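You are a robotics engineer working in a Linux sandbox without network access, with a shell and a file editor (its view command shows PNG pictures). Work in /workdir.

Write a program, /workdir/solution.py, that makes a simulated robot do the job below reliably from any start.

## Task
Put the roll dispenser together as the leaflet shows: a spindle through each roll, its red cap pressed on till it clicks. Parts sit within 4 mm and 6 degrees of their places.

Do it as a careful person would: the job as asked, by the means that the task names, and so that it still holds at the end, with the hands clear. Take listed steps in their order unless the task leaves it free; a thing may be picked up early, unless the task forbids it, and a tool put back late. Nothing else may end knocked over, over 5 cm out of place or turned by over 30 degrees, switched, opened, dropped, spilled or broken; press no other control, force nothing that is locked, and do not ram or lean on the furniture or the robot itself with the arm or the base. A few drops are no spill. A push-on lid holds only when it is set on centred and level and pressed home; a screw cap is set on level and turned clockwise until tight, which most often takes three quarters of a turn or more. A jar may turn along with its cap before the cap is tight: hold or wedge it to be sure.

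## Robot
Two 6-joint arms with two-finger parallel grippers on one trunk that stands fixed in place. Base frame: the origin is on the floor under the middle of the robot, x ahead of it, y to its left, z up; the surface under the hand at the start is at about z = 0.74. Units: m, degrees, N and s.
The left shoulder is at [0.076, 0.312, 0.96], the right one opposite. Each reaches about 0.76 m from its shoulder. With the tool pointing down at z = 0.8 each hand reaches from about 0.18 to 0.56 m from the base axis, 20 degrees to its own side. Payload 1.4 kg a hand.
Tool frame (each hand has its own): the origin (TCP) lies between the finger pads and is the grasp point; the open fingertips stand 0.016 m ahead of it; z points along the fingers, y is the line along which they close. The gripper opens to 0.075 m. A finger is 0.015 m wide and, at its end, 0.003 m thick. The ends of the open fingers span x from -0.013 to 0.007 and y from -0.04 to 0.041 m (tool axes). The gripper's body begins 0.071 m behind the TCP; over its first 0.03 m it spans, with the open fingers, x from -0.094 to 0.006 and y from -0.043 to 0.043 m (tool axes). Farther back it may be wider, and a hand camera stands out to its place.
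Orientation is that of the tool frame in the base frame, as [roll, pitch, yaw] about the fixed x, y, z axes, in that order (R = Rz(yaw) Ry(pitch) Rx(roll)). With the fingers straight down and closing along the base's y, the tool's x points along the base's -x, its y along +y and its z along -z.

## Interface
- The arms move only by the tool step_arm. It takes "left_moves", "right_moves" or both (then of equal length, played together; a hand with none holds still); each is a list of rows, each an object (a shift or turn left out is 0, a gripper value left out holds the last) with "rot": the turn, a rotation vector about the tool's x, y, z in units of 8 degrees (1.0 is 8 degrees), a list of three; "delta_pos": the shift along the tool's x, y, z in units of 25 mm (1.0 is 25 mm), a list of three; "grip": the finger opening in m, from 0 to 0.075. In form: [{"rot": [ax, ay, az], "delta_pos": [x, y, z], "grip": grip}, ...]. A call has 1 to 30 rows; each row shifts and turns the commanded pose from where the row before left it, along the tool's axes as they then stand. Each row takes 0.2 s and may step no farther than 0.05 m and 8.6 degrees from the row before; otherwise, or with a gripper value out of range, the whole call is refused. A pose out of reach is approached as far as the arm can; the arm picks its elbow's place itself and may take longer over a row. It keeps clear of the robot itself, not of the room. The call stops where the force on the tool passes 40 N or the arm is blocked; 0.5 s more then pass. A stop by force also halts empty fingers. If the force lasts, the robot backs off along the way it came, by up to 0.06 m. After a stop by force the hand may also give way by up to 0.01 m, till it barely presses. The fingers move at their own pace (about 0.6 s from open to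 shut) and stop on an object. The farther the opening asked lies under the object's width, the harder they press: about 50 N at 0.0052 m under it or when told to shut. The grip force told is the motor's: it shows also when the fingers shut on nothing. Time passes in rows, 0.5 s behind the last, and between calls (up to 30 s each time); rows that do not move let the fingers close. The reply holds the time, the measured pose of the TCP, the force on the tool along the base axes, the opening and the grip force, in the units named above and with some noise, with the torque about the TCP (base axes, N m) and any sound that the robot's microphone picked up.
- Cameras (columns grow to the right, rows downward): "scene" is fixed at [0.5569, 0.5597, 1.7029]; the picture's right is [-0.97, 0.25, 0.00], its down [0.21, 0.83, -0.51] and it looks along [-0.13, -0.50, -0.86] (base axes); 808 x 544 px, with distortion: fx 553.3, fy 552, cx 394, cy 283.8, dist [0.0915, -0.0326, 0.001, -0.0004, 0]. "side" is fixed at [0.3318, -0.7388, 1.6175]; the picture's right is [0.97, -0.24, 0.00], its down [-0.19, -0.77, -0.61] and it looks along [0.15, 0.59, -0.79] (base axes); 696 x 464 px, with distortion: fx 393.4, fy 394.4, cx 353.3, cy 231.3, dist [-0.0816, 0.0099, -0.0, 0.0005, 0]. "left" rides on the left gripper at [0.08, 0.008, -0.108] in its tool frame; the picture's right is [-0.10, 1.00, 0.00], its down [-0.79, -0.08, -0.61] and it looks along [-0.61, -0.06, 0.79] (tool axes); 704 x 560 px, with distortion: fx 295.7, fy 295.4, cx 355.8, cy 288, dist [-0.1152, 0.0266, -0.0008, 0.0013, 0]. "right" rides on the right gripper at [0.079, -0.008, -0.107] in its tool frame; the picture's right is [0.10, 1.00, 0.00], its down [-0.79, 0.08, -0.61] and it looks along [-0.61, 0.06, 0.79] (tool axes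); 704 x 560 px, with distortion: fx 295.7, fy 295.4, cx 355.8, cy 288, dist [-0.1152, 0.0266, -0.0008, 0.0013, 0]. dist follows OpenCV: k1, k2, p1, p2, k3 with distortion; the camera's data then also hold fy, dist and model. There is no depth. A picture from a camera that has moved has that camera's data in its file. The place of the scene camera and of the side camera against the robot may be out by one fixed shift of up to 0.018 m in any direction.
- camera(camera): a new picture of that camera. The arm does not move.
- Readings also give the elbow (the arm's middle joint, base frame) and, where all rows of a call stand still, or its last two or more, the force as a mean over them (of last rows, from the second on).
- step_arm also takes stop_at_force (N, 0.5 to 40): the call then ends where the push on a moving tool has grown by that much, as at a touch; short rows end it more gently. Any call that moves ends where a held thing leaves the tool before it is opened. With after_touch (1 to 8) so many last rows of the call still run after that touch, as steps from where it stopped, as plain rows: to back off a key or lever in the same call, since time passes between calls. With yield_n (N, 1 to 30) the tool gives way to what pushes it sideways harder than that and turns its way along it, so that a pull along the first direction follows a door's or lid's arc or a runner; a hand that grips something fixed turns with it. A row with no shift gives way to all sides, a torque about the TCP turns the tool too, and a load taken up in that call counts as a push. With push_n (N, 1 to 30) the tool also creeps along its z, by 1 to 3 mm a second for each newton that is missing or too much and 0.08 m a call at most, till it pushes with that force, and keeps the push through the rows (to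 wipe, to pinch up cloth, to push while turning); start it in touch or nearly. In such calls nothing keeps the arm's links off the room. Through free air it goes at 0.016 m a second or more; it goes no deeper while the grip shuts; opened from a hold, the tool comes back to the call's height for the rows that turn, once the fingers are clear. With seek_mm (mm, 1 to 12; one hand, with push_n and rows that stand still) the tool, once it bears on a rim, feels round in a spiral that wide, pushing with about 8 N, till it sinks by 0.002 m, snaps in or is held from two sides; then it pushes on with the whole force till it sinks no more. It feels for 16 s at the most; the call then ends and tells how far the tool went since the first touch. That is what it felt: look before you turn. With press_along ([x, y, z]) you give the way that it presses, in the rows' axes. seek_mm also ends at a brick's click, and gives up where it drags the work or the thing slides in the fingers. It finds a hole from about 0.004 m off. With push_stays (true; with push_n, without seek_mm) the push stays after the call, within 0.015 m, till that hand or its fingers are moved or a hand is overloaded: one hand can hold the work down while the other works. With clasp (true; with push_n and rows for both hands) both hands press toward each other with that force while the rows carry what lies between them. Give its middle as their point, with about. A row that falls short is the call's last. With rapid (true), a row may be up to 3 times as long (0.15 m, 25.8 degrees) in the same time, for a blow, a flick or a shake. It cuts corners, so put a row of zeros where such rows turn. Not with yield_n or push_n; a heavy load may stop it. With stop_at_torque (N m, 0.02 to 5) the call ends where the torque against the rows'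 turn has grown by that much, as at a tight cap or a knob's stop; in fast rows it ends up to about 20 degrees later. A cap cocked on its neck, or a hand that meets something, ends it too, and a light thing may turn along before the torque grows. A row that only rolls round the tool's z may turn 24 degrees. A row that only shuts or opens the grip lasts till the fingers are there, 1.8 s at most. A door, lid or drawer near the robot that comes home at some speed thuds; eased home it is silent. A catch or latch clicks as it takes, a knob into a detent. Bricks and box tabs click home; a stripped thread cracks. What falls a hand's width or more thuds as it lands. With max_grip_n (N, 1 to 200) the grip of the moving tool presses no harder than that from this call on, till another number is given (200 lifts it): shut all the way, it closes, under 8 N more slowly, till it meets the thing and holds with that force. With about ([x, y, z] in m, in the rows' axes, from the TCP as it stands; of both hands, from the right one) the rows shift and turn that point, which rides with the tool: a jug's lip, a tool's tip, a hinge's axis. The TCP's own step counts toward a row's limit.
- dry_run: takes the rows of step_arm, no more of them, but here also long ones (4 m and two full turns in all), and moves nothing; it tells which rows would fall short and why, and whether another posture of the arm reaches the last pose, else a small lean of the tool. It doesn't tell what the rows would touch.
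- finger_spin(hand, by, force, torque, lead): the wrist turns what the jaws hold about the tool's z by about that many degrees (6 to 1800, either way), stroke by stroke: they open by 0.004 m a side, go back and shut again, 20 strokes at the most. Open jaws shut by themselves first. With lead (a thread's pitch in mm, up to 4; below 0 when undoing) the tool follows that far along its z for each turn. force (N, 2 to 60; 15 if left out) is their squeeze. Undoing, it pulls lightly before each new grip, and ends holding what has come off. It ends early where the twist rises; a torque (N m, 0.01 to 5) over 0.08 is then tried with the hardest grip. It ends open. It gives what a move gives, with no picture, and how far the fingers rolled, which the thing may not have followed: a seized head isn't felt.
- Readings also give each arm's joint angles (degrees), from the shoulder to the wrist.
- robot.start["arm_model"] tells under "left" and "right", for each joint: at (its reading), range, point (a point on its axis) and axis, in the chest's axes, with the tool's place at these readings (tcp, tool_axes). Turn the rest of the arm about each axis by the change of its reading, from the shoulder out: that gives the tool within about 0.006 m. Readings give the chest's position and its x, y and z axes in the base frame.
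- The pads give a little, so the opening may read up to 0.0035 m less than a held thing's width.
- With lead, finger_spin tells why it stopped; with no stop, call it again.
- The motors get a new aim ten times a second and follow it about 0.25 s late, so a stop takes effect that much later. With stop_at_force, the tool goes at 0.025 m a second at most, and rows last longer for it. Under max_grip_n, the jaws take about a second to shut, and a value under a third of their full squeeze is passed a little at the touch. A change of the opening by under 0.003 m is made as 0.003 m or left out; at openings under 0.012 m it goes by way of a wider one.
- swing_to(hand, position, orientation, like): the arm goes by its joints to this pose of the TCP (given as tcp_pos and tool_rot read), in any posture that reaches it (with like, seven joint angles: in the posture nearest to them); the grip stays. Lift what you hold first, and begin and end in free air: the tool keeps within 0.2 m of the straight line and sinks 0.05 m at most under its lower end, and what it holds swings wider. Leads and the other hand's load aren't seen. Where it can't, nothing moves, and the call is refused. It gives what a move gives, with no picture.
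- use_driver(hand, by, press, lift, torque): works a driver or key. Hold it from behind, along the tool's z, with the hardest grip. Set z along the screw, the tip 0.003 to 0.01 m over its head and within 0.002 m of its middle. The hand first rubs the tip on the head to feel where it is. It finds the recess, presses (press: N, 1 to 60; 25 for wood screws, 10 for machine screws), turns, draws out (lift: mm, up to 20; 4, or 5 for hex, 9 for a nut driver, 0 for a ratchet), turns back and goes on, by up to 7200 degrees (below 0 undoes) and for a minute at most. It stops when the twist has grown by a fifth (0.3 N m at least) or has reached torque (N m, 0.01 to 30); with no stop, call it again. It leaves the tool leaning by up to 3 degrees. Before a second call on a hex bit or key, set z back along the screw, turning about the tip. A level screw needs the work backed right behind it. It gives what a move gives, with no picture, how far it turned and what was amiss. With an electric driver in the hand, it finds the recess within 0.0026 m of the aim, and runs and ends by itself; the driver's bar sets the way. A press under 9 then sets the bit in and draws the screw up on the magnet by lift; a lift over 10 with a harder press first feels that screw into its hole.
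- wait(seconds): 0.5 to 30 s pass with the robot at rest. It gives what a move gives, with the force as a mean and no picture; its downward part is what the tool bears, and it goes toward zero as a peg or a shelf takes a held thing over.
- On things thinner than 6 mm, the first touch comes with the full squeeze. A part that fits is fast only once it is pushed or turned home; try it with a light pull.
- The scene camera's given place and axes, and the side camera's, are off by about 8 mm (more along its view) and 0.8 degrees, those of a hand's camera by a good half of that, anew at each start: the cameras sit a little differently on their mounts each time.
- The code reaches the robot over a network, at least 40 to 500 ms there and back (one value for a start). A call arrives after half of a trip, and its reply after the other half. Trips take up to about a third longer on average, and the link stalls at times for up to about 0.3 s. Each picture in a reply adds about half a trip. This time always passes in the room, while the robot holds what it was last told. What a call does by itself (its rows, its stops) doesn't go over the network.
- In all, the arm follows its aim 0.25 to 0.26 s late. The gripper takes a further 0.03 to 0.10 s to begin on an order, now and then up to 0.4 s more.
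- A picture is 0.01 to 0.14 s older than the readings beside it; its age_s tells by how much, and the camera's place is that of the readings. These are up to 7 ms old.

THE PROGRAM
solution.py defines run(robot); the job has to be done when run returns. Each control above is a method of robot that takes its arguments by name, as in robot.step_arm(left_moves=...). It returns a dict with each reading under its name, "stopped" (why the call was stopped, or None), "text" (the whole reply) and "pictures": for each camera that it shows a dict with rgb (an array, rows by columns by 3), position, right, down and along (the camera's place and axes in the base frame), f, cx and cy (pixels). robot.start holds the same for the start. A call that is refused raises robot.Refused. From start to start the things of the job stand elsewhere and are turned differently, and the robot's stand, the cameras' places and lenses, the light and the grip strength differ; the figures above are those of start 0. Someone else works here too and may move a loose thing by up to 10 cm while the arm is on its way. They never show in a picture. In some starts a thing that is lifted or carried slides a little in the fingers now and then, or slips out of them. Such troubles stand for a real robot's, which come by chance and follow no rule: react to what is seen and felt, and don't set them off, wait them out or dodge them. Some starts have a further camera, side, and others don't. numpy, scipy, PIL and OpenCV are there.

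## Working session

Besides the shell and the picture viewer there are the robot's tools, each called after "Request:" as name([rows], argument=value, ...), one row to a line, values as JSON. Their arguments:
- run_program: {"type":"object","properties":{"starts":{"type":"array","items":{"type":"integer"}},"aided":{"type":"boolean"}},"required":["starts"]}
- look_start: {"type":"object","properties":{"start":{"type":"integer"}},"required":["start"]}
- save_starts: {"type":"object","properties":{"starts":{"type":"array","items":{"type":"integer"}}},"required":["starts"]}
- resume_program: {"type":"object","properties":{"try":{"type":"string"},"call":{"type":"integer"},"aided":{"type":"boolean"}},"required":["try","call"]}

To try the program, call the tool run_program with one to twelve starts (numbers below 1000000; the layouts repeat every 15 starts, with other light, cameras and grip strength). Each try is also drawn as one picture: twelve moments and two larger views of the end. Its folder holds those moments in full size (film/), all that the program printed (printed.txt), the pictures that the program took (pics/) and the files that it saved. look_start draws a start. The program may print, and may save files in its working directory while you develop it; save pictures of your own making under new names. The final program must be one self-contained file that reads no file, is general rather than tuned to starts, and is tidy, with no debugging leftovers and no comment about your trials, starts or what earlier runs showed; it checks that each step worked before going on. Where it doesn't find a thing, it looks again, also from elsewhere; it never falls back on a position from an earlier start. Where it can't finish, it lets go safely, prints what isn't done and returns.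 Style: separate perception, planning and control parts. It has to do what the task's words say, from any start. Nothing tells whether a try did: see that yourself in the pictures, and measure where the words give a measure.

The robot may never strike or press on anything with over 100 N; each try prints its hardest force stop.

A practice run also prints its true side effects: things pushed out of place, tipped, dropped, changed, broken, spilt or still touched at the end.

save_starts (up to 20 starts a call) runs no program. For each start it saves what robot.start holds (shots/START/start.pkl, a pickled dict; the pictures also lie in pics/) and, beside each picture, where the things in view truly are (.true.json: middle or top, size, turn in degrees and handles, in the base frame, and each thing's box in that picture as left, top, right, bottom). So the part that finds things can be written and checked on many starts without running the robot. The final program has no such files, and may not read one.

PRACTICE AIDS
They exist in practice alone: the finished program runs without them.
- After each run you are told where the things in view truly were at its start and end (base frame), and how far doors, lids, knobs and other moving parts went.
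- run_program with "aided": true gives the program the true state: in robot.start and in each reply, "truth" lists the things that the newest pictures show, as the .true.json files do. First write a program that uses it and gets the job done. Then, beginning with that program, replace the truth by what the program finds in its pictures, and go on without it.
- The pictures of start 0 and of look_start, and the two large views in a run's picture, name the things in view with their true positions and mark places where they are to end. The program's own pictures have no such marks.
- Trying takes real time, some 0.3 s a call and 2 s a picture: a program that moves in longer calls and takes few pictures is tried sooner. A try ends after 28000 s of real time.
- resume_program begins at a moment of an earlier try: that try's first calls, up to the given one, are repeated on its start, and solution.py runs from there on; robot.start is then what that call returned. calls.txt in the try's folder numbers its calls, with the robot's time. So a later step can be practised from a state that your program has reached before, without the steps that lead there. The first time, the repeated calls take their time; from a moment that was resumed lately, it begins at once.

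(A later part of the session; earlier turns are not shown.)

```bash
cd /workdir && cat src/h_work.py
```

```text
# ======================================================================================
# Planning: how each part is held, and where it goes
# ======================================================================================
SPINDLE_STOP, SPINDLE_HOME, SPINDLE_START, CAP_HOME, CAP_START = 0.002, 0.004, 0.258, -0.127, -0.152
BAR_SEAT = pose((0, PEG_ROW, PLATE_TOP + 0.011))
ABOVE = 0.05
Hold = namedtuple('Hold', 'width opening force')
HOLDS = {'frame': Hold(0.008, 0.03, 200), 'bar': Hold(0.02, 0.036, 200),
         **dict.fromkeys(ROLLS, Hold(0.044, 0.058, 20)), **dict.fromkeys(SPINDLES + CAPS, Hold(0.027, 0.044, 200))}


def end_grasps(side, table):
    """Grasps of a knob or cap in which the fingers point toward the frame but stay off its wall."""
    poses = [grasp_pose(side * along * MM, side * pitch * DEG, flip, 0.006) for along, pitch, flip, _ in table]
    return Grasps(np.array(poses), np.array(table)[:, 3])


def wall_grasps():
    """The frame is drawn by the tooth of a wall that is nearest to its middle."""
    grasps = grasps_of([0], range(-30, 31, 10), 0.0)
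    teeth = [pose((side * 0.109, -0.008, 0.04), turn(EZ * np.pi / 2)) for side in (1, -1)]
    return Grasps(np.vstack([tooth @ grasps.poses for tooth in teeth]), np.tile(grasps.costs, 2))


KNOB_GRASPS = end_grasps(1, [(125.5, 25, 0, 0), (130, 33, 1, 0.3), (124.5, 16, 0, 0.2), (128, 40, 1, 0.6),
                             (124, 6, 0, 0.5), (124.5, -5, 0, 0.9), (126.5, 33, 0, 1)])
CAP_GRASPS = end_grasps(-1, [(2, 33, 1, 0), (6, 33, 0, 0.3), (1.5, 22, 1, 0.3), (4, 40, 0, 0.6),
                             (1.5, 10, 1, 0.7), (1.5, -2, 1, 1.2), (2.5, 42, 1, 1.3)])
# The hands and grasps that fit a part, and the wider choice of grasps that serves to shift it.
FITTING = {'frame': (HANDS, wall_grasps()), 'bar': (HANDS, grasps_of((-25, 0, 25), range(-27, 28, 9), 0.012)),
           **dict.fromkeys(ROLLS, (HANDS, grasps_of(range(-30, 31, 15), range(-36, 37, 9), 0.008))),
           **dict.fromkeys(SPINDLES, (['right'], KNOB_GRASPS)), **dict.fromkeys(CAPS, (['left'], CAP_GRASPS))}
SHIFTING = {'bar': grasps_of(range(-80, 81, 20), range(-45, 46, 9), 0.009, 40),
            **dict.fromkeys(ROLLS, grasps_of(range(-80, 81, 20), range(-45, 46, 9), 0.008)),
            **dict.fromkeys(SPINDLES, grasps_of([123], range(-36, 37, 9), 0.006, 200)),
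            **dict.fromkeys(CAPS, grasps_of([0], range(-45, 46, 9), 0.006))}
TIPPING = grasps_of([0], (-60, -55, -50, 50, 55, 60), 0.006)


def spindle_pose(cradle, x, knob_up, tip_up):
    """A spindle's pose in the frame's own axes, with its two ends so much above a cradle's axis."""
    slope = (knob_up - tip_up) / (KNOB_FACE + SPINDLE_HALF)
    return on_axis(cradle, x, tip_up + slope * SPINDLE_HALF) @ spun(EY * -slope)


def with_tip_moved(spindle, shift):
    """A spindle's pose, swung about its knob."""
    knob = apply(spindle, EX * KNOB_FACE)
    return pose(knob) @ spun(np.cross(shift, EX) / (KNOB_FACE + SPINDLE_HALF)) @ pose(-knob) @ spindle


def stands_on_end(belief, name):
    return abs(belief.pose(name)[2, 0]) > 0.8


def pick_station(belief, name):
    """Where a thing lies now; the bar can be taken a little askew, as the jaws then square it."""
    most_lean = 0 if name == 'frame' else 18 if name == 'bar' else 180 if stands_on_end(belief, name) else 42
    opening = 0.053 if name in ROLLS and (belief.parent[name] == 'frame' or name in belief.fallen) else HOLDS[name].opening
    lifts = (0,) if most_lean == 0 else (0, 3, 6, 9) if name in ROLLS else (0, 3, 6) if name == 'bar' else (0, 2, 4)
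    return round_station([[levelled(belief.pose(name))]], [0], opening, (), most_lean, lifts)


def seat_station(belief, name, seat):
    """A roll or the bar is lowered onto its seat in the frame, either way round."""
    places = [belief.pose('frame') @ seat @ way_round for way_round in BOTH_WAYS]
    opening, most_lean = (0.026, 0) if name == 'bar' else (0.053, 42)
    return round_station([[T, shifted(T, EZ * ABOVE)] for T in places], [0, 0], opening, (name,), most_lean)


# A spindle's way, from home back to where it sets out: its x, and how far its tip rides above the axis.
# The tip enters the near slot high, sinks to its bottom to meet the roll's core, and rises for the far slot.
LANE_STOPS = np.array([(4, 0.5), (13, 4), (22, 5.5), (41, 5.5), (110, 3), (170, 1), (213, -1),
                       (227, -2), (239, -2.5), (239, 8.5), (258, 8.5)]) * MM
Lane = namedtuple('Lane', 'home past_far_slot in_far_slot before_far_slot deep midway entered at_core sunk in_slot start raised')


def lane_station(belief, name, cradle):
    """The poses of that way; the knob rides high where it has to."""
    frame, rows, costs = belief.pose('frame'), [], []
    space = Space(belief, 'right', (name, 'frame', *ROLLS))
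    for rise in (0, 1, 2):
        knob_ups = np.interp(LANE_STOPS[:, 0], (0.01, 0.04, 0.16), (0.001, 0.002 + 0.002 * rise, 0.002 + 0.007 * rise))
        row = [frame @ spindle_pose(cradle, x, knob_up, tip_up) for (x, tip_up), knob_up in zip(LANE_STOPS, knob_ups)]
        rows.append(row + [shifted(row[-1], EZ * 0.035)])
        costs.append(0.3 * rise + narrowness(space.gaps(row, thing_skin(belief.shapes[name])).min()))
    return round_station(rows, costs, 0.042, (name,), 30)


def cap_station(belief, name, cradle):
    places = [belief.pose('frame') @ on_axis(cradle, x, up) for x, up in ((CAP_HOME, 0), (CAP_START, 0), (CAP_START, 0.03))]
    return round_station([places], [0], 0.042, (name, belief.seated(SPINDLES, cradle)), 30)


def plan_hook(belief, name):
    """A hand, and the two poses between which its shut fingers draw a long thing nearer."""
    bar, radius = levelled(belief.pose(name)), belief.shapes[name].high[1] / MM
    bar = bar if bar[:2, 1] @ (bar[:2, 3] - shoulder('left' if bar[1, 3] > 0 else 'right')[:2]) > 0 else bar @ HALF_TURN
    table = lattice((-70, 0, 70), radius + np.arange(8, 33, 4), (-6, -2, 2, 5), range(20, 56, 5), (0, 15, 165, 180, 195, 345))
    poses = [pose(np.array([x, y, z]) * MM) @ pose(R=turn(EX * lean * DEG) @ turn(EZ * spin * DEG) @ TOOL_DOWN)
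             @ pose(EZ * -0.016) for x, y, z, lean, spin in table]
    clear = Space(belief, 'right').hand_gaps(bar @ poses, 0.0, far=0.008) > 2 * MM
    grasps = Grasps(np.array(poses)[clear], (table[:, 1] / 20 + table[:, 2] / 4 + table[:, 3] / 30)[clear])
    row = [bar @ pose(EY * -way) for way in (0, 0.04, 0.075)]
    choice = choose_grasp(belief, HANDS, grasps, [Station(np.array([row]), np.zeros(1), 0.0, (name,))])
    return choice and (choice.hand, row[0] @ choice.grasp, row[-1] @ choice.grasp)


# ======================================================================================
# Planning: room to work in
# ======================================================================================
# Areas in the frame's own axes (middle, half size): under the frame, at the spindles' way in,
# along all of their lane, and where the caps are pressed on.
FOOTPRINT = (0.0, 0.0), (0.113, 0.104)
GATE = (0.143, 0.016), (0.03, 0.088)
LANE = (0.265, 0.016), (0.152, 0.088)
CAP_SIDE = (-0.185, 0.016), (0.075, 0.088)
LEANS = (-22, -11, 0, 11, 22)
Slide = namedtuple('Slide', 'cost way in_the_way')


def outside(areas, sites, points):
    """How far points stay outside the areas of a frame at one site or at many."""
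    local = (points[..., :2] - sites[..., None, :2, 3]) @ sites[..., :2, :2]
    return np.min([(np.abs(local - middle) - half).max(-1) for middle, half in areas], 0)


def inside_table(belief, points):
    low, high = belief.table_top
    return np.minimum(points[..., :2] - low, high - points[..., :2]).min(-1)


def ground_plan(belief, names):
    points = np.vstack([apply(belief.pose(name), thing_skin(belief.shapes[name])) for name in names] + [np.zeros((1, 3))])
    points = points[points[:, 2] < TABLE + 0.12]
    return points[np.unique(np.round(points[:, :2] / 0.012), axis=0, return_index=True)[1]]


def lying_about(belief, names):
    return [name for name in names if belief.knows(name) and belief.parent[name] is None]


def fixtures(belief):
    """What stays where it is: the leaflet, the rest and the spindles on it."""
    return lying_about(belief, ('leaflet', 'rest')) + belief.children('rest')


def frame_gaps(belief, sites, names):
    """How far the things stay from a frame at each of the sites."""
    return outside([FOOTPRINT], sites, ground_plan(belief, names)).min(-1)


def edge_gaps(belief, sites):
    """How far its corners stay inside the table's edge and in front of the robot's platform."""
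    corners = np.swapaxes(sites[..., :3, :3] @ lattice((-0.113, 0.113), (-0.104, 0.104), [0]).T + sites[..., :3, 3:], -1, -2)
    return np.minimum(inside_table(belief, corners) + 0.025, corners[..., 0] - 0.165).min(-1)


def in_lanes(belief, sites, name):
    """Whether a thing lies where the spindles or the caps come in."""
    return (outside([LANE, CAP_SIDE], sites, ground_plan(belief, [name])).min(-1) < 0.015) & (name not in ROLLS)


def loose_things(belief):
    return lying_about(belief, (*ROLLS, *SPINDLES, *CAPS, 'bar'))


def rooms_along(belief, hands, rows, grasps, leans=LEANS):
    """The joints' least room along rows of poses, for each hand and grasp, at the lean that suits it best."""
    tools = np.array([[spun(EX * lean * DEG) @ grasp for grasp in grasps] for lean in leans])
    slant = 18 * DEG * (1 + tools[:, :, 2, 2])
    return np.concatenate([(belief.joints_for(hand, rows[..., None, None, :, :] @ tools)[1].min(-3) - slant).max(-2)
                           for hand in hands], -1)


def fitting_rooms(belief, name, sites):
    """The same for fitting a part: by site of the frame, by cradle that it may go to, and by hand and grasp."""
    if name in SPINDLES + CAPS:
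        xs = (CAP_HOME, CAP_START) if name in CAPS else (SPINDLE_HOME, 0.09, 0.18, SPINDLE_START)
        rows = [[on_axis(cradle, x, 0.01) for x in xs] for cradle in (0, 2)]
    else:
        seat = BAR_SEAT if name == 'bar' else on_axis(ROLLS.index(name))
        rows = [[seat, shifted(seat, EZ * HOVER)]]
    hands, grasps = FITTING[name]
    return rooms_along(belief, hands, sites[:, None, None] @ rows, usual_grasps(grasps), LEANS if name in SPINDLES + CAPS else [0])


def work_costs(belief, sites):
    """How near to their limits the joints come at each site of the frame, and how many parts need two grasps."""
    rooms, costs = [], np.zeros(len(sites))
    for names in (SPINDLES, CAPS, ['bar'], ROLLS[:1]):
        hands, grasps = FITTING[names[0]]
        fits = fitting_rooms(belief, names[0], sites)
        rooms.append(fits.max(2).min(1))
        for name in filter(belief.knows, names):
            picks = rooms_along(belief, hands, belief.pose(name)[None], usual_grasps(grasps))
            costs += 0.8 * ramp(np.minimum(fits, picks).max(2), 7 * DEG, 0).mean(1)
    room = np.min(rooms, 0)
    return np.where(room > DEG, costs + 4 * ramp(room, 14 * DEG, DEG) ** 2, np.inf)


def site_costs(belief, sites):
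    """What speaks against doing the job at each site: the table's edge, fixtures, and the arms' reach."""
    fixed = ground_plan(belief, fixtures(belief))
    gap, gate, lane = (outside(areas, sites, fixed).min(1) for areas in ([FOOTPRINT], [GATE, CAP_SIDE], [LANE]))
    gap = np.minimum(gap, edge_gaps(belief, sites))
    costs = 3 * ramp(gap, 0.045, 0.015) ** 2 + 3 * ramp(gate, 0.05, 0.0) ** 2 + ramp(lane, 0.025, 0.0)
    costs[(gap < 0.015) | (gate < 0)] = np.inf
    for batch in np.array_split(np.flatnonzero(np.isfinite(costs)), 10):
        costs[batch] += work_costs(belief, sites[batch])
    return costs + 0.3 * sum(in_lanes(belief, sites, name) for name in loose_things(belief))


def plan_slide(belief, site):
    """The best way to slide the frame to a site, round a corner if need be, and what has to be shifted first."""
    start = belief.pose('frame')
    short = wrap(heading(site) - heading(start))
    angles = [short] + [short - np.copysign(2 * np.pi, short)] * bool(abs(short) > 120 * DEG)
    table = lattice(*[np.arange(-3, 4) * 0.035] * 2, (0.05, 0.5, 0.95), angles)
    corners = np.c_[(start[:2, 3] + site[:2, 3]) / 2 + table[:, :2], table[:, 2] * table[:, 3]]
    ends = np.c_[np.tile(site[:2, 3], (len(table), 1)), table[:, 3]]
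    states = np.concatenate([np.linspace(np.r_[start[:2, 3], 0], corners, 11), np.linspace(corners, ends, 11)[1:]])
    ways = flat_pose(states[..., 0], states[..., 1], TABLE, heading(start) + states[..., 2])

    def judged(gaps, least):
        return (gaps < min(gaps[0, 0] - 3 * MM, least)).any(0), 2 * (ramp(gaps, 0.035, 0.01) ** 2).mean(0)
    blocked, costs = judged(np.minimum(frame_gaps(belief, ways, fixtures(belief)), edge_gaps(belief, ways)), 0.014)
    costs += np.where(blocked, np.inf, 1.5 * norm(np.diff(states, axis=0) * (1, 1, 0.1), axis=2).sum(0))
    hits = {}
    for name in loose_things(belief):
        hits[name], tight = judged(frame_gaps(belief, ways, [name]), 0.02)
        costs += np.where(hits[name], 0.7, tight)
    best = np.argmin(costs)
    return Slide(costs[best], ways[:, best], [name for name in hits if hits[name][best]])


def slide_station(slide):
    """All of a slide or, where no one grasp can follow it that far, its first part."""
    rows = [slide.way[np.linspace(last, 0, 21).round().astype(int)] for last in (20, 15, 11, 7)]
    costs = np.array([0, 3, 3.5, 4]) + (0 if np.isfinite(slide.cost) else np.inf)
    return Station(np.array(rows), costs, HOLDS['frame'].opening, ('frame', *slide.in_the_way))


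def choose_site(belief):
    """Where the frame had best stand, so that one hand can work at each of its ends."""
    now = belief.pose('frame')
    x, y, yaw = lattice(range(320, 531, 15), range(-260, 381, 20), range(-120, -59, 6)).T
    sites = np.vstack([[now], flat_pose(x * MM, y * MM, TABLE, yaw * DEG)])
    costs = site_costs(belief, sites)
    guesses = costs + 1.5 * norm(sites[:, :2, 3] - now[:2, 3], axis=1)
    guesses += 0.7 * sum(frame_gaps(belief, sites, [name]) < 0.02 for name in loose_things(belief))
    tried, best = [], (costs[0] - 0.4, now)
    for k in np.argsort(guesses):
        if guesses[k] >= best[0] or len(tried) > 15:
            break
        if all(norm(sites[k, :2, 3] - place) > 0.025 for place in tried):
            tried.append(sites[k, :2, 3])
            slide = plan_slide(belief, sites[k])
            stations = [pick_station(belief, 'frame')._replace(skip=slide.in_the_way), slide_station(slide)]
            if costs[k] + slide.cost < best[0] and choose_grasp(belief, *FITTING['frame'], stations):
                best = costs[k] + slide.cost, sites[k]
    return best[1]


def free_spots(belief, name, sites):
    """Poses of a thing on the table that are clear of the work at the frame's sites, and their room."""
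    shape = belief.shapes[name]
    x, y, yaw = lattice(range(250, 581, 30), range(-600, 601, 30), range(0, 360, 30)).T
    spots = flat_pose(x * MM, y * MM, 0, yaw * DEG) @ stance(name)
    axis = spots[:, None, :3, 3] + spots[:, None, :3, 0] * np.linspace(shape.low[0], shape.high[0], 9)[:, None]
    others = ground_plan(belief, [other for other in belief.known() if other != name and belief.parent[other] not in HANDS])
    gaps = [cKDTree(others[:, :2]).query(axis[..., :2])[0], inside_table(belief, axis) - 0.01, axis[..., 0] - 0.18]
    gaps += [outside([FOOTPRINT], site, axis) - 0.015 for site in sites]
    for area, parts in ((LANE, SPINDLES), (GATE, CAPS), (CAP_SIDE, CAPS)):
        if name not in ROLLS and any(belief.parent.get(part) != 'frame' for part in parts):
            gaps.append(outside([area], sites[-1], axis))
    gap = np.min(gaps, (0, 2)) - shape.high[1]
    return spots[gap > 0.024], gap[gap > 0.024]


def spot_station(belief, name, sites, targets=()):
    """The best free spots to which a thing can be brought, and from which it can go on to the frame.

    The frame is to stand at the last of the sites; the targets, where known, are the thing's stations there.
    """
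    def linked(hands, grasps, elsewhere):
        rooms = [rooms_along(belief, hands, spots[:, None], backed(grasps, way), [0]) for way in (0, HOVER)]
        return np.min(rooms, 0) - 5 * np.maximum(min(elsewhere.max(), 7 * DEG) - elsewhere, 0)
    now, (spots, gap) = belief.pose(name), free_spots(belief, name, sites)
    if belief.parent[name] in HANDS:
        there = linked([belief.parent[name]], upright_grasp(belief.local[name])[None], np.zeros(1))
    else:
        grasps = usual_grasps(SHIFTING[name])
        there = linked(HANDS, grasps, rooms_along(belief, HANDS, levelled(now)[None], grasps))
    hands, grasps = FITTING[name][0], usual_grasps(FITTING[name][1])
    fits = fitting_rooms(belief, name, sites[-1][None])[0].min(0)
    if targets:
        choices = [choose_grasp(belief, [hand], one_grasp(grasp), targets) for hand in hands for grasp in grasps]
        fits = np.array([(8 - choice.cost if choice else -20) * DEG for choice in choices])
    onward = linked(hands, grasps, fits)
    way = norm(spots[:, :2, 3] - now[:2, 3], axis=1)
    costs = 2 * ramp(gap, 0.06, 0.024) ** 2 + 1.5 * way + 3 * (way < 0.06) * (spots[:, :3, 0] @ now[:3, 0] > 0.9)
    costs += 2 * ramp(onward.max(1), 14 * DEG, 0) ** 2 + 10 * ramp(onward.max(1), 2 * DEG, -30 * DEG)
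    order = np.argsort(costs + 12 * ramp(there.max(1), 6 * DEG, -10 * DEG))
    yaws = np.arctan2(spots[order, 1, 0], spots[order, 0, 0]).round(2)
    best = order[sorted({*range(16), *(k for yaw in set(yaws) for k in np.flatnonzero(yaws == yaw)[:2])})]
    tools = spots[best] @ grasps[onward[best].argmax(1) % len(grasps)]
    tight = ramp(Space(belief, hands[0], (name,)).hand_gaps(tools, HOLDS[name].opening, 9), 0.012, 0.002)
    rows = [[spots[k], shifted(spots[k], EZ * ABOVE)] for k in best]
    return round_station(rows, costs[best] + 5 * tight, HOLDS[name].opening, (name,), 0 if name == 'bar' else 18)


def tipping_station(belief, name):
    """Free spots at which a cap or the bar is set down on an edge, from which it falls onto its proper side."""
    tilt, lift, opening = (EY * 27 * DEG, 0.006, 0.036) if name in CAPS else (EX * 55 * DEG, 0.006, 0.027)
    spots, gaps = free_spots(belief, name, [belief.pose('frame')])
    costs = 2 * ramp(gaps, 0.07, 0.024) ** 2 + 3 * norm(spots[:, :2, 3] - belief.pose(name)[:2, 3], axis=1)
    places = np.concatenate([shifted(spots, EZ * lift) @ spun(way * tilt) for way in (1, -1)])
    return Station(np.stack([places, shifted(places, EZ * ABOVE)], 1), np.tile(costs, 2), opening, (name,))
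```

```bash
cd /workdir && cat src/i_arms.py src/j_hands.py
```

```text
# ======================================================================================
# Control
# ======================================================================================
class Trouble(Exception):
    """A step didn't work; the message says what was seen or felt."""


class Crowded(Trouble):
    """The robot kept a hand short of its aim, as it does to keep the arms apart."""


Push = namedtuple('Push', 'force point')
NO_PUSH = Push(np.zeros(3), np.zeros(3))
TOOL_POINTS = ((0, 0, 0), (0.05, 0, 0), (0, 0.05, 0))


def lead_for(push, q):
    """The angles by which the motors have to lead the joints for the tool to exert a push."""
    T, points, axes = chain(q)
    return np.cross(axes, apply(T, push.point) - points) @ push.force / JOINT_STIFFNESS


def within_limits(q):
    return np.clip(q, JOINT_LOW + (0, 0, ELBOW_KINK, 0, 0, 0), JOINT_HIGH)


class Arms:
    """Moves the tools to where they truly are to be, and keeps the belief's readings fresh.

    The joints are springs: to bear a load, each motor's aim has to lead its joint by some angle.
    """
    ROW_TIME, ROW_TURN, ROW_SHIFT = 0.2, 8 * DEG, 0.025

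    def __init__(self, robot, belief):
        self.robot, self.belief = robot, belief
        self.push, self.clicks = dict.fromkeys(HANDS, NO_PUSH), 0
        self.take(robot.start)
        self.aim = dict(belief.read_joints)

    def take(self, reply):
        self.reply = reply
        self.clicks += any(word in str(reply.get('heard')) for word in ('snap', 'click'))
        for hand in HANDS:
            self.belief.set_reading(hand, self.reading(hand))
            self.belief.opening[hand] = reply[f'{hand}_width']

    def reading(self, hand):
        R = Rotation.from_euler('xyz', self.reply[f'{hand}_tool_rot'], degrees=True).as_matrix()
        return pose(self.reply[f'{hand}_tcp_pos'], R)

    def spare_lead(self, hand):
        """The lead beyond what the hand's push takes, which friction and unknown loads take up."""
        q = self.belief.read_joints[hand]
        return self.aim[hand] - q - lead_for(self.push[hand], q)

    def aims(self, hand, joints, speed, ease=False):
        """The motors' aims, row by row, that go through these true joint angles; with ease they shed the spare lead."""
        way = np.vstack([self.belief.joints(hand), *joints]) - self.belief.local[f'joints {hand}']
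        way = np.vstack([way[0], *(joint_line(a, b, 2 * DEG) for a, b in zip(way, way[1:]))])
        way += [lead_for(self.push[hand], q) for q in way] + np.outer(np.linspace(1, 1 - ease, len(way)), self.spare_lead(hand))
        way[1:] = within_limits(way[1:])
        poses = [chain(q)[0] for q in way]
        twists = np.array([twist_between(a, b) for a, b in zip(poses, poses[1:])])
        turns = np.maximum(norm(twists[:, 3:], axis=1), 0.9 * np.abs(np.diff(way, axis=0)).max(1))
        shares = np.maximum(norm(twists[:, :3], axis=1) / (speed * self.ROW_TIME), turns / (self.ROW_TURN * min(1, speed / 0.15)))
        clock = np.r_[0, np.cumsum(shares + 1e-9)]
        ticks = np.linspace(0, clock[-1], int(clock[-1]) + 2)[1:]
        return list(np.transpose([np.interp(ticks, clock, q) for q in way.T]))

    def rows(self, hand, aims):
        poses = [chain(q)[0] for q in [self.aim[hand], *aims]]
        steps = [inverse(a) @ b for a, b in zip(poses, poses[1:])]
        return [{'rot': list(turn_vector(step[:3, :3]) / self.ROW_TURN),
                 'delta_pos': list(step[:3, 3] / self.ROW_SHIFT)} for step in steps]

    def play(self, aims, grips=None, **options):
        """Moves the hands through rows of aims of one length; returns the trouble that cut this short, if any."""
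        for first in range(0, len(next(iter(aims.values()))), 30):
            moves = {f'{hand}_moves': self.rows(hand, own[first:first + 30]) for hand, own in aims.items()}
            for hand, opening in (grips or {}).items():
                moves[f'{hand}_moves'][0]['grip'] = opening
            try:
                self.take(self.robot.step_arm(**moves, **options))
            except self.robot.Refused as refusal:
                raise Trouble(f'a move was refused: {refusal}') from None
            stopped, short = self.reply['stopped'], [hand for hand in aims if f'{hand} hand out of reach' in self.reply['text']]
            if stopped:
                self.push.update(dict.fromkeys(aims, NO_PUSH))
                self.take(self.robot.wait(seconds=1))
            for hand, own in aims.items():
                q = self.belief.read_joints[hand]
                self.aim[hand] = q + lead_for(self.push[hand], q) if stopped or hand in short else own[:first + 30][-1]
            self.check_loads()
            if stopped or short:
                return Trouble(f'a move was {stopped}') if stopped else Crowded(f'the {short[0]} hand was kept short')
        return None

    def check_loads(self):
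        for hand in HANDS:
            load = self.belief.load(hand)
            if load and self.belief.opening[hand] < 0.6 * HOLDS[load].width:
                self.belief.let_fall(load)
                raise Trouble(f'the {load} is no longer in the {hand} hand')

    def joints_for(self, hand, tools):
        joints, room = self.belief.joints_for(hand, tools)
        if np.min(room) < min(self.belief.joints_for(hand, self.belief.pose(hand))[1], 0) - 1.5 * DEG:
            raise Trouble(f'the {hand} hand cannot reach there')
        return joints

    def way_to(self, hand, tool, opening=None):
        return plan_way(self.belief, hand, self.joints_for(hand, tool), max(self.belief.opening[hand], opening or 0))

    def travel(self, hand, way, opening=None, speed=0.19):
        """Goes through the air along a planned way."""
        empty = not self.belief.load(hand)
        trouble = self.play({hand: self.aims(hand, way, speed, empty)}, None if opening is None else {hand: opening})
        if trouble and self.miss(hand, self.belief.tool_at(hand, way[-1])) > 0.025:
            raise trouble
        if empty and np.abs(self.spare_lead(hand)).max() > 1.2 * DEG:
            self.aim[hand] = self.belief.read_joints[hand]

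    def line(self, hand, *tools, speed=0.08, ease=False):
        """Goes along straight lines through the poses."""
        corners = [self.belief.pose(hand), *tools]
        poses = [T for a, b in zip(corners, corners[1:]) for T in line_of_poses(a, b, 0.01)]
        trouble = self.play({hand: self.aims(hand, self.joints_for(hand, poses), speed, ease)})
        if trouble and not (isinstance(trouble, Crowded) and self.miss(hand, tools[-1]) < 3 * MM):
            raise trouble

    def miss(self, hand, tool, points=TOOL_POINTS):
        """How far the worst of these points of the tool's frame is from where the pose would have it."""
        return norm(apply(self.belief.pose(hand), points) - apply(tool, points), axis=1).max()

    def settle(self, hand, tool, tolerance=1.5 * MM, points=TOOL_POINTS[:1]):
        """Works off what the soft joints fall short by."""
        for _ in range(3):
            if self.miss(hand, tool, points) > tolerance:
                self.line(hand, tool)

    def aim_for(self, hand, push):
        q = self.belief.read_joints[hand]
        return within_limits(q + self.spare_lead(hand) + lead_for(push, q))

    def can_keep(self, pushes):
        """Whether the aims stay so near to the tools that the robot doesn't take the arms for blocked."""
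        return all(norm((chain(self.aim_for(hand, push))[0] - chain(self.belief.read_joints[hand])[0])[:3, 3]) < 0.092
                   for hand, push in pushes.items())

    def have_room(self, pushes):
        """Whether the joints' ranges allow for the leads that the pushes take."""
        aims = np.array([q + lead_for(pushes[hand], q) for hand, q in self.belief.read_joints.items()])
        return np.abs(aims - within_limits(aims)).max() < 3 * DEG

    def exert(self, pushes, sharply=False):
        """Changes the hands' pushes (forces in the base frame, at points of the tools) without moving them."""
        goals = {hand: self.aim_for(hand, push) for hand, push in pushes.items()}
        count = int(max(norm(goals[hand] - self.aim[hand]) for hand in goals) / ((23 if sharply else 2.5) * DEG)) + 1
        self.push.update(pushes)
        return self.play({hand: list(np.linspace(self.aim[hand], goals[hand], count + 1)[1:]) for hand in goals}, rapid=sharply)

    def grip(self, hand, opening, force=200):
        self.play({hand: [self.aim[hand]]}, {hand: opening}, max_grip_n=force)
        return self.belief.opening[hand]
# ======================================================================================
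# Control: looking, taking and laying down
# ======================================================================================
PARKING = {hand: pose((0.27, 0.42 * SIDE[hand], 0.97), TOOL_DOWN) for hand in HANDS}
SURVEY = [(hand, pose((x, y * SIDE[hand], z), tool_turn(azimuth * SIDE[hand] * DEG, lean * DEG, spin * SIDE[hand] * DEG)))
          for hand in ('right', 'left')
          for x, y, z, azimuth, lean, spin in ((0.36, 0.36, 0.95, 0, 10, 0), (0.40, 0.12, 0.93, -25, 20, 50))]


class Handler:
    """The skills that all steps of the job share."""

    def __init__(self, robot):
        self.robot, self.belief = robot, Belief()
        self.eyes, self.arms = Eyes(self.belief), Arms(robot, self.belief)
        self.fixed_cameras = [name for name in FIXED_CAMERAS if name in robot.start['pictures']]

    # ---- moving ----
    def go(self, hand, tool, opening=None, beside_other=False):
        """Brings a hand to a pose; the other one makes way unless they are to work together."""
        belief, arms, other = self.belief, self.arms, OTHER[hand]
        if arms.miss(hand, tool) < 0.015 and (opening is None or abs(opening - belief.opening[hand]) < 3 * MM):
            return arms.settle(hand, tool, points=TOOL_POINTS)
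        if not beside_other and norm(belief.pose(other)[:2, 3] - tool[:2, 3]) < 0.33:
            self.park(other)
        way = arms.way_to(hand, tool, opening)
        if way is None and not beside_other:
            self.park(other)
            way = arms.way_to(hand, tool, opening)
        if way is None:
            raise Trouble(f'the {hand} hand has no clear way')
        try:
            return arms.travel(hand, way, opening)
        except Crowded:
            if beside_other or arms.miss(other, PARKING[other]) < 0.03:
                raise
            self.park(other)
            return self.go(hand, tool, opening, beside_other=True)

    def park(self, hand):
        if self.arms.miss(hand, PARKING[hand]) > 0.03 and not self.belief.load(hand):
            way = self.arms.way_to(hand, PARKING[hand])
            self.arms.travel(hand, way or [self.arms.joints_for(hand, PARKING[hand])], speed=0.19 if way else 0.08)

    def back_off(self, hand, distance=HOVER):
        """Draws the fingers back as far as the joints allow, or else upward."""
        tool = self.belief.pose(hand)
        ways = [[backed(tool, along), shifted(backed(tool, along), EZ * up)]
                for along, up in ((distance, 0), (0.03, distance - 0.03), (0.0, distance), (0.03, 0))]
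        rooms = [min(self.belief.joints_for(hand, way)[1].min(), 0) for way in ways]
        self.arms.line(hand, *ways[np.argmax(rooms)], ease=True)

    # ---- looking ----
    def look(self, camera, wanted=()):
        picture = self.robot.camera(camera=camera)['pictures'][camera]
        return self.eyes.see(camera, picture, self.arms.reading(camera) if camera in HANDS else None, wanted)

    def look_from_afar(self):
        for hand in HANDS:
            self.park(hand)
        return set().union(*map(self.look, self.fixed_cameras))

    def free_hands(self):
        return [hand for hand in HANDS if not self.belief.load(hand)]

    def look_at(self, targets, rays, wanted=(), distances=(0.2, 0.26, 0.32)):
        """Looks at some points with a free hand's camera, along one of the rays."""
        view = plan_view(self.belief, self.free_hands(), np.array(targets), rays, distances)
        if view is None:
            return set()
        self.go(*view, OPEN)
        return self.look(view[0], wanted)

    def look_over(self, point, wanted=(), tilts=(15, 35), distances=(0.26, 0.32)):
        """Looks down on the table round a point."""
        targets = np.r_[point[:2], TABLE] + np.vstack([np.zeros(3), lattice((-0.1, 0.1), (-0.1, 0.1), [0])])
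        return self.look_at(targets, downward(np.arange(8) * np.pi / 4, tilts), wanted, distances)

    def survey(self, wanted=None):
        """Looks over the table with each free hand, which also shows how its joints' readings are off."""
        for hand, tool in SURVEY:
            if hand in self.free_hands() and not (wanted and self.belief.knows(wanted)):
                if self.belief.joints_for(hand, tool)[1] > 0 and Space(self.belief, hand).hand_gaps(tool, OPEN) > 0.02:
                    self.go(hand, tool, OPEN)
                    self.look(hand)

    def find(self, name):
        """Looks for a thing that isn't where it was believed to be, from one place after another."""
        belief = self.belief
        if (self.look_for_fallen if name in belief.fallen else self.look_for_moved)(name):
            return
        belief.forget(name)
        self.look_from_afar()
        self.survey(name)
        if not belief.knows(name):
            belief.let_fall(name)
            raise Trouble(f'the {name} is nowhere to be seen')

    def look_for_moved(self, name):
        """Returns whether it saw the thing; a part on the frame counts as there till a picture shows its place empty."""
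        belief = self.belief
        if any(name in self.look(camera, [name]) for camera in self.fixed_cameras):
            return True
        place = belief.pose(name)[:3, 3] if belief.knows(name) else belief.lost_at.get(name)
        return place is not None and name in self.look_over(place, [name]) or belief.parent.get(name) == 'frame'

    def look_for_fallen(self, name):
        """The same for a part that may lie anyhow: the far cameras only tell where to take a near look."""
        belief = self.belief
        belief.forget(name)
        self.look_from_afar()
        belief.forget(name)
        seen_at, fell_at = belief.lost_at[name], belief.fallen[name]
        for place, tilts in ((seen_at, (0, 15)), (fell_at, (25,)), (seen_at, (35, 50))):
            belief.lost_at[name] = place
            if name in self.look_over(place, [name], tilts, (0.33, 0.38)):
                return True
        return False

    def need(self, *names):
        for name in names:
            if not self.belief.knows(name):
                self.find(name)

    def tell_mouth(self, name):
        """Looks at a loose cap's ends till it is plain which one is open."""
        belief = self.belief
        for tilts in ((50, 60), (35, 45), (55, 65)):
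            if name not in lying_about(belief, CAPS) or belief.mouth_votes[name] >= 0.6:
                return
            cap = belief.pose(name)
            azimuths = heading(cap) + np.array([-20, 0, 20, 160, 180, 200]) * DEG
            self.look_at([cap[:3, 3]], downward(azimuths, tilts), [name])
        belief.mouth_votes[name] = max(belief.mouth_votes[name], 0.6 * belief.knows(name))

    # ---- taking ----
    def approach(self, name, plan):
        """Hovers over a thing till the plan, given the last one, agrees with what the hand's camera shows."""
        belief, choice, looked, checked = self.belief, None, None, False
        for _ in range(7):
            self.tell_mouth(name)
            self.need(name, 'frame')
            choice = plan(choice)
            if choice is None:
                return None
            tool = pick_station(belief, name).places[choice.picks[0], 0] @ choice.grasp
            if looked == choice.hand and self.arms.miss(choice.hand, backed(tool, HOVER)) < 0.012:
                return choice.hand, tool
            self.go(choice.hand, backed(tool, HOVER), pick_station(belief, name).opening)
            looked = choice.hand
            if name not in self.look(choice.hand, [name]) and not checked:
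                self.find(name)
                checked = True
        raise Trouble(f'the {name} does not stay where it is seen')

    def take(self, name, hands, grasps, targets):
        """Grips a thing in a way that suits the stations that it goes to; returns the hand, or None if none does."""
        belief, arms = self.belief, self.arms

        def plan(last):
            stations = [pick_station(belief, name), *targets()]
            return last and keep_grasp(belief, last.hand, last.grasp, stations) or choose_grasp(belief, hands, grasps, stations)
        ready = self.approach(name, plan)
        if ready is None:
            return None
        hand, tool = ready
        self.close_in(hand, tool, name)
        return hand

    def close_in(self, hand, tool, name):
        """Goes down onto a thing and shuts the fingers on it."""
        arms, hold, opening = self.arms, HOLDS[name], self.belief.opening[hand]
        arms.line(hand, backed(tool, 0.03), speed=0.07)
        arms.settle(hand, backed(tool, 0.03), 3 * MM)
        arms.line(hand, tool, speed=0.06)
        if arms.miss(hand, tool) < 7 * MM:
            arms.settle(hand, tool)
            if -4 * MM < arms.grip(hand, 0.0, hold.force) - hold.width < 3 * MM:
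                return
        arms.grip(hand, opening)
        self.back_off(hand)
        raise Trouble(f'the {hand} hand did not get hold of the {name}')

    def lift(self, hand, name, height=0.06):
        self.belief.grasped(name, hand)
        tool = self.belief.pose(hand)
        if self.belief.joints_for(hand, shifted(tool, EZ * height))[1] > 0:
            self.arms.line(hand, shifted(tool, EZ * 0.02), shifted(tool, EZ * height), speed=0.07)
        else:
            self.arms.line(hand, shifted(backed(tool, 0.01), EZ * 0.01), backed(tool, height), speed=0.07)

    def fetch(self, name, targets):
        """Takes a thing up for fitting; one that lies awkwardly is first laid down elsewhere."""
        for _ in range(3):
            hand = self.take(name, *FITTING[name], targets)
            if hand:
                self.lift(hand, name)
                return hand
            self.shift(name, [self.belief.pose('frame')], targets())
        raise Trouble(f'no grasp fits the {name}')

    def shift(self, name, sites, targets=()):
        """Moves a thing to a free spot that is clear of the frame's work at the sites, where it is to lie on its side."""
        on_end = stands_on_end(self.belief, name)

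        def station():
            return tipping_station(self.belief, name) if on_end else spot_station(self.belief, name, sites, targets)
        spots = station()
        hand = self.take(name, HANDS, TIPPING if on_end else SHIFTING[name], lambda: [spots])
        if hand:
            self.lift(hand, name)
            self.lay_down(hand, station())
        else:
            self.hook(name)

    def hook(self, name):
        """Draws a thing that no grasp reaches nearer with the shut fingers."""
        for step in range(3):
            plan = plan_hook(self.belief, name)
            if plan is None:
                raise Trouble(f'the {name} is out of reach')
            hand, first, last = plan
            if step and self.arms.miss(hand, backed(first, HOVER)) < 0.012:
                break
            self.go(hand, backed(first, HOVER), OPEN)
            self.look(hand, [name])
        self.go(hand, backed(first, HOVER), OPEN)
        self.arms.grip(hand, 0.0)
        self.arms.line(hand, backed(first, 0.03), first, speed=0.05)
        self.arms.settle(hand, first)
        self.arms.line(hand, last, speed=0.04)
        self.arms.line(hand, shifted(last, (first - last)[:3, 3] * 0.1))
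        self.back_off(hand)
        self.belief.forget(name)
        self.find(name)

    # ---- laying down ----
    def route(self, hand, station):
        """The station's row of poses that suits the way in which the hand holds its load."""
        name = self.belief.load(hand)
        choice = keep_grasp(self.belief, hand, upright_grasp(self.belief.local[name]), [station])
        if choice is None:
            raise Trouble(f'the {name} cannot be brought there as it is held')
        return station.places[choice.picks[0]]

    def tool_for(self, hand, place):
        """The tool's pose that brings its load to a place."""
        return place @ upright_grasp(self.belief.local[self.belief.load(hand)])

    def lay_down(self, hand, spots):
        belief, name = self.belief, self.belief.load(hand)
        spot, above = self.route(hand, spots)
        self.go(hand, self.tool_for(hand, above))
        self.look(hand)
        self.arms.line(hand, self.tool_for(hand, shifted(spot, EZ * 0.012)))
        self.arms.line(hand, self.tool_for(hand, shifted(spot, EZ * -0.002)), speed=0.04)
        belief.laid_down(name)
        self.let_go(hand, spots.opening)
        self.look(hand, [name])

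    def let_go(self, hand, opening):
        self.arms.grip(hand, opening)
        self.back_off(hand)
```

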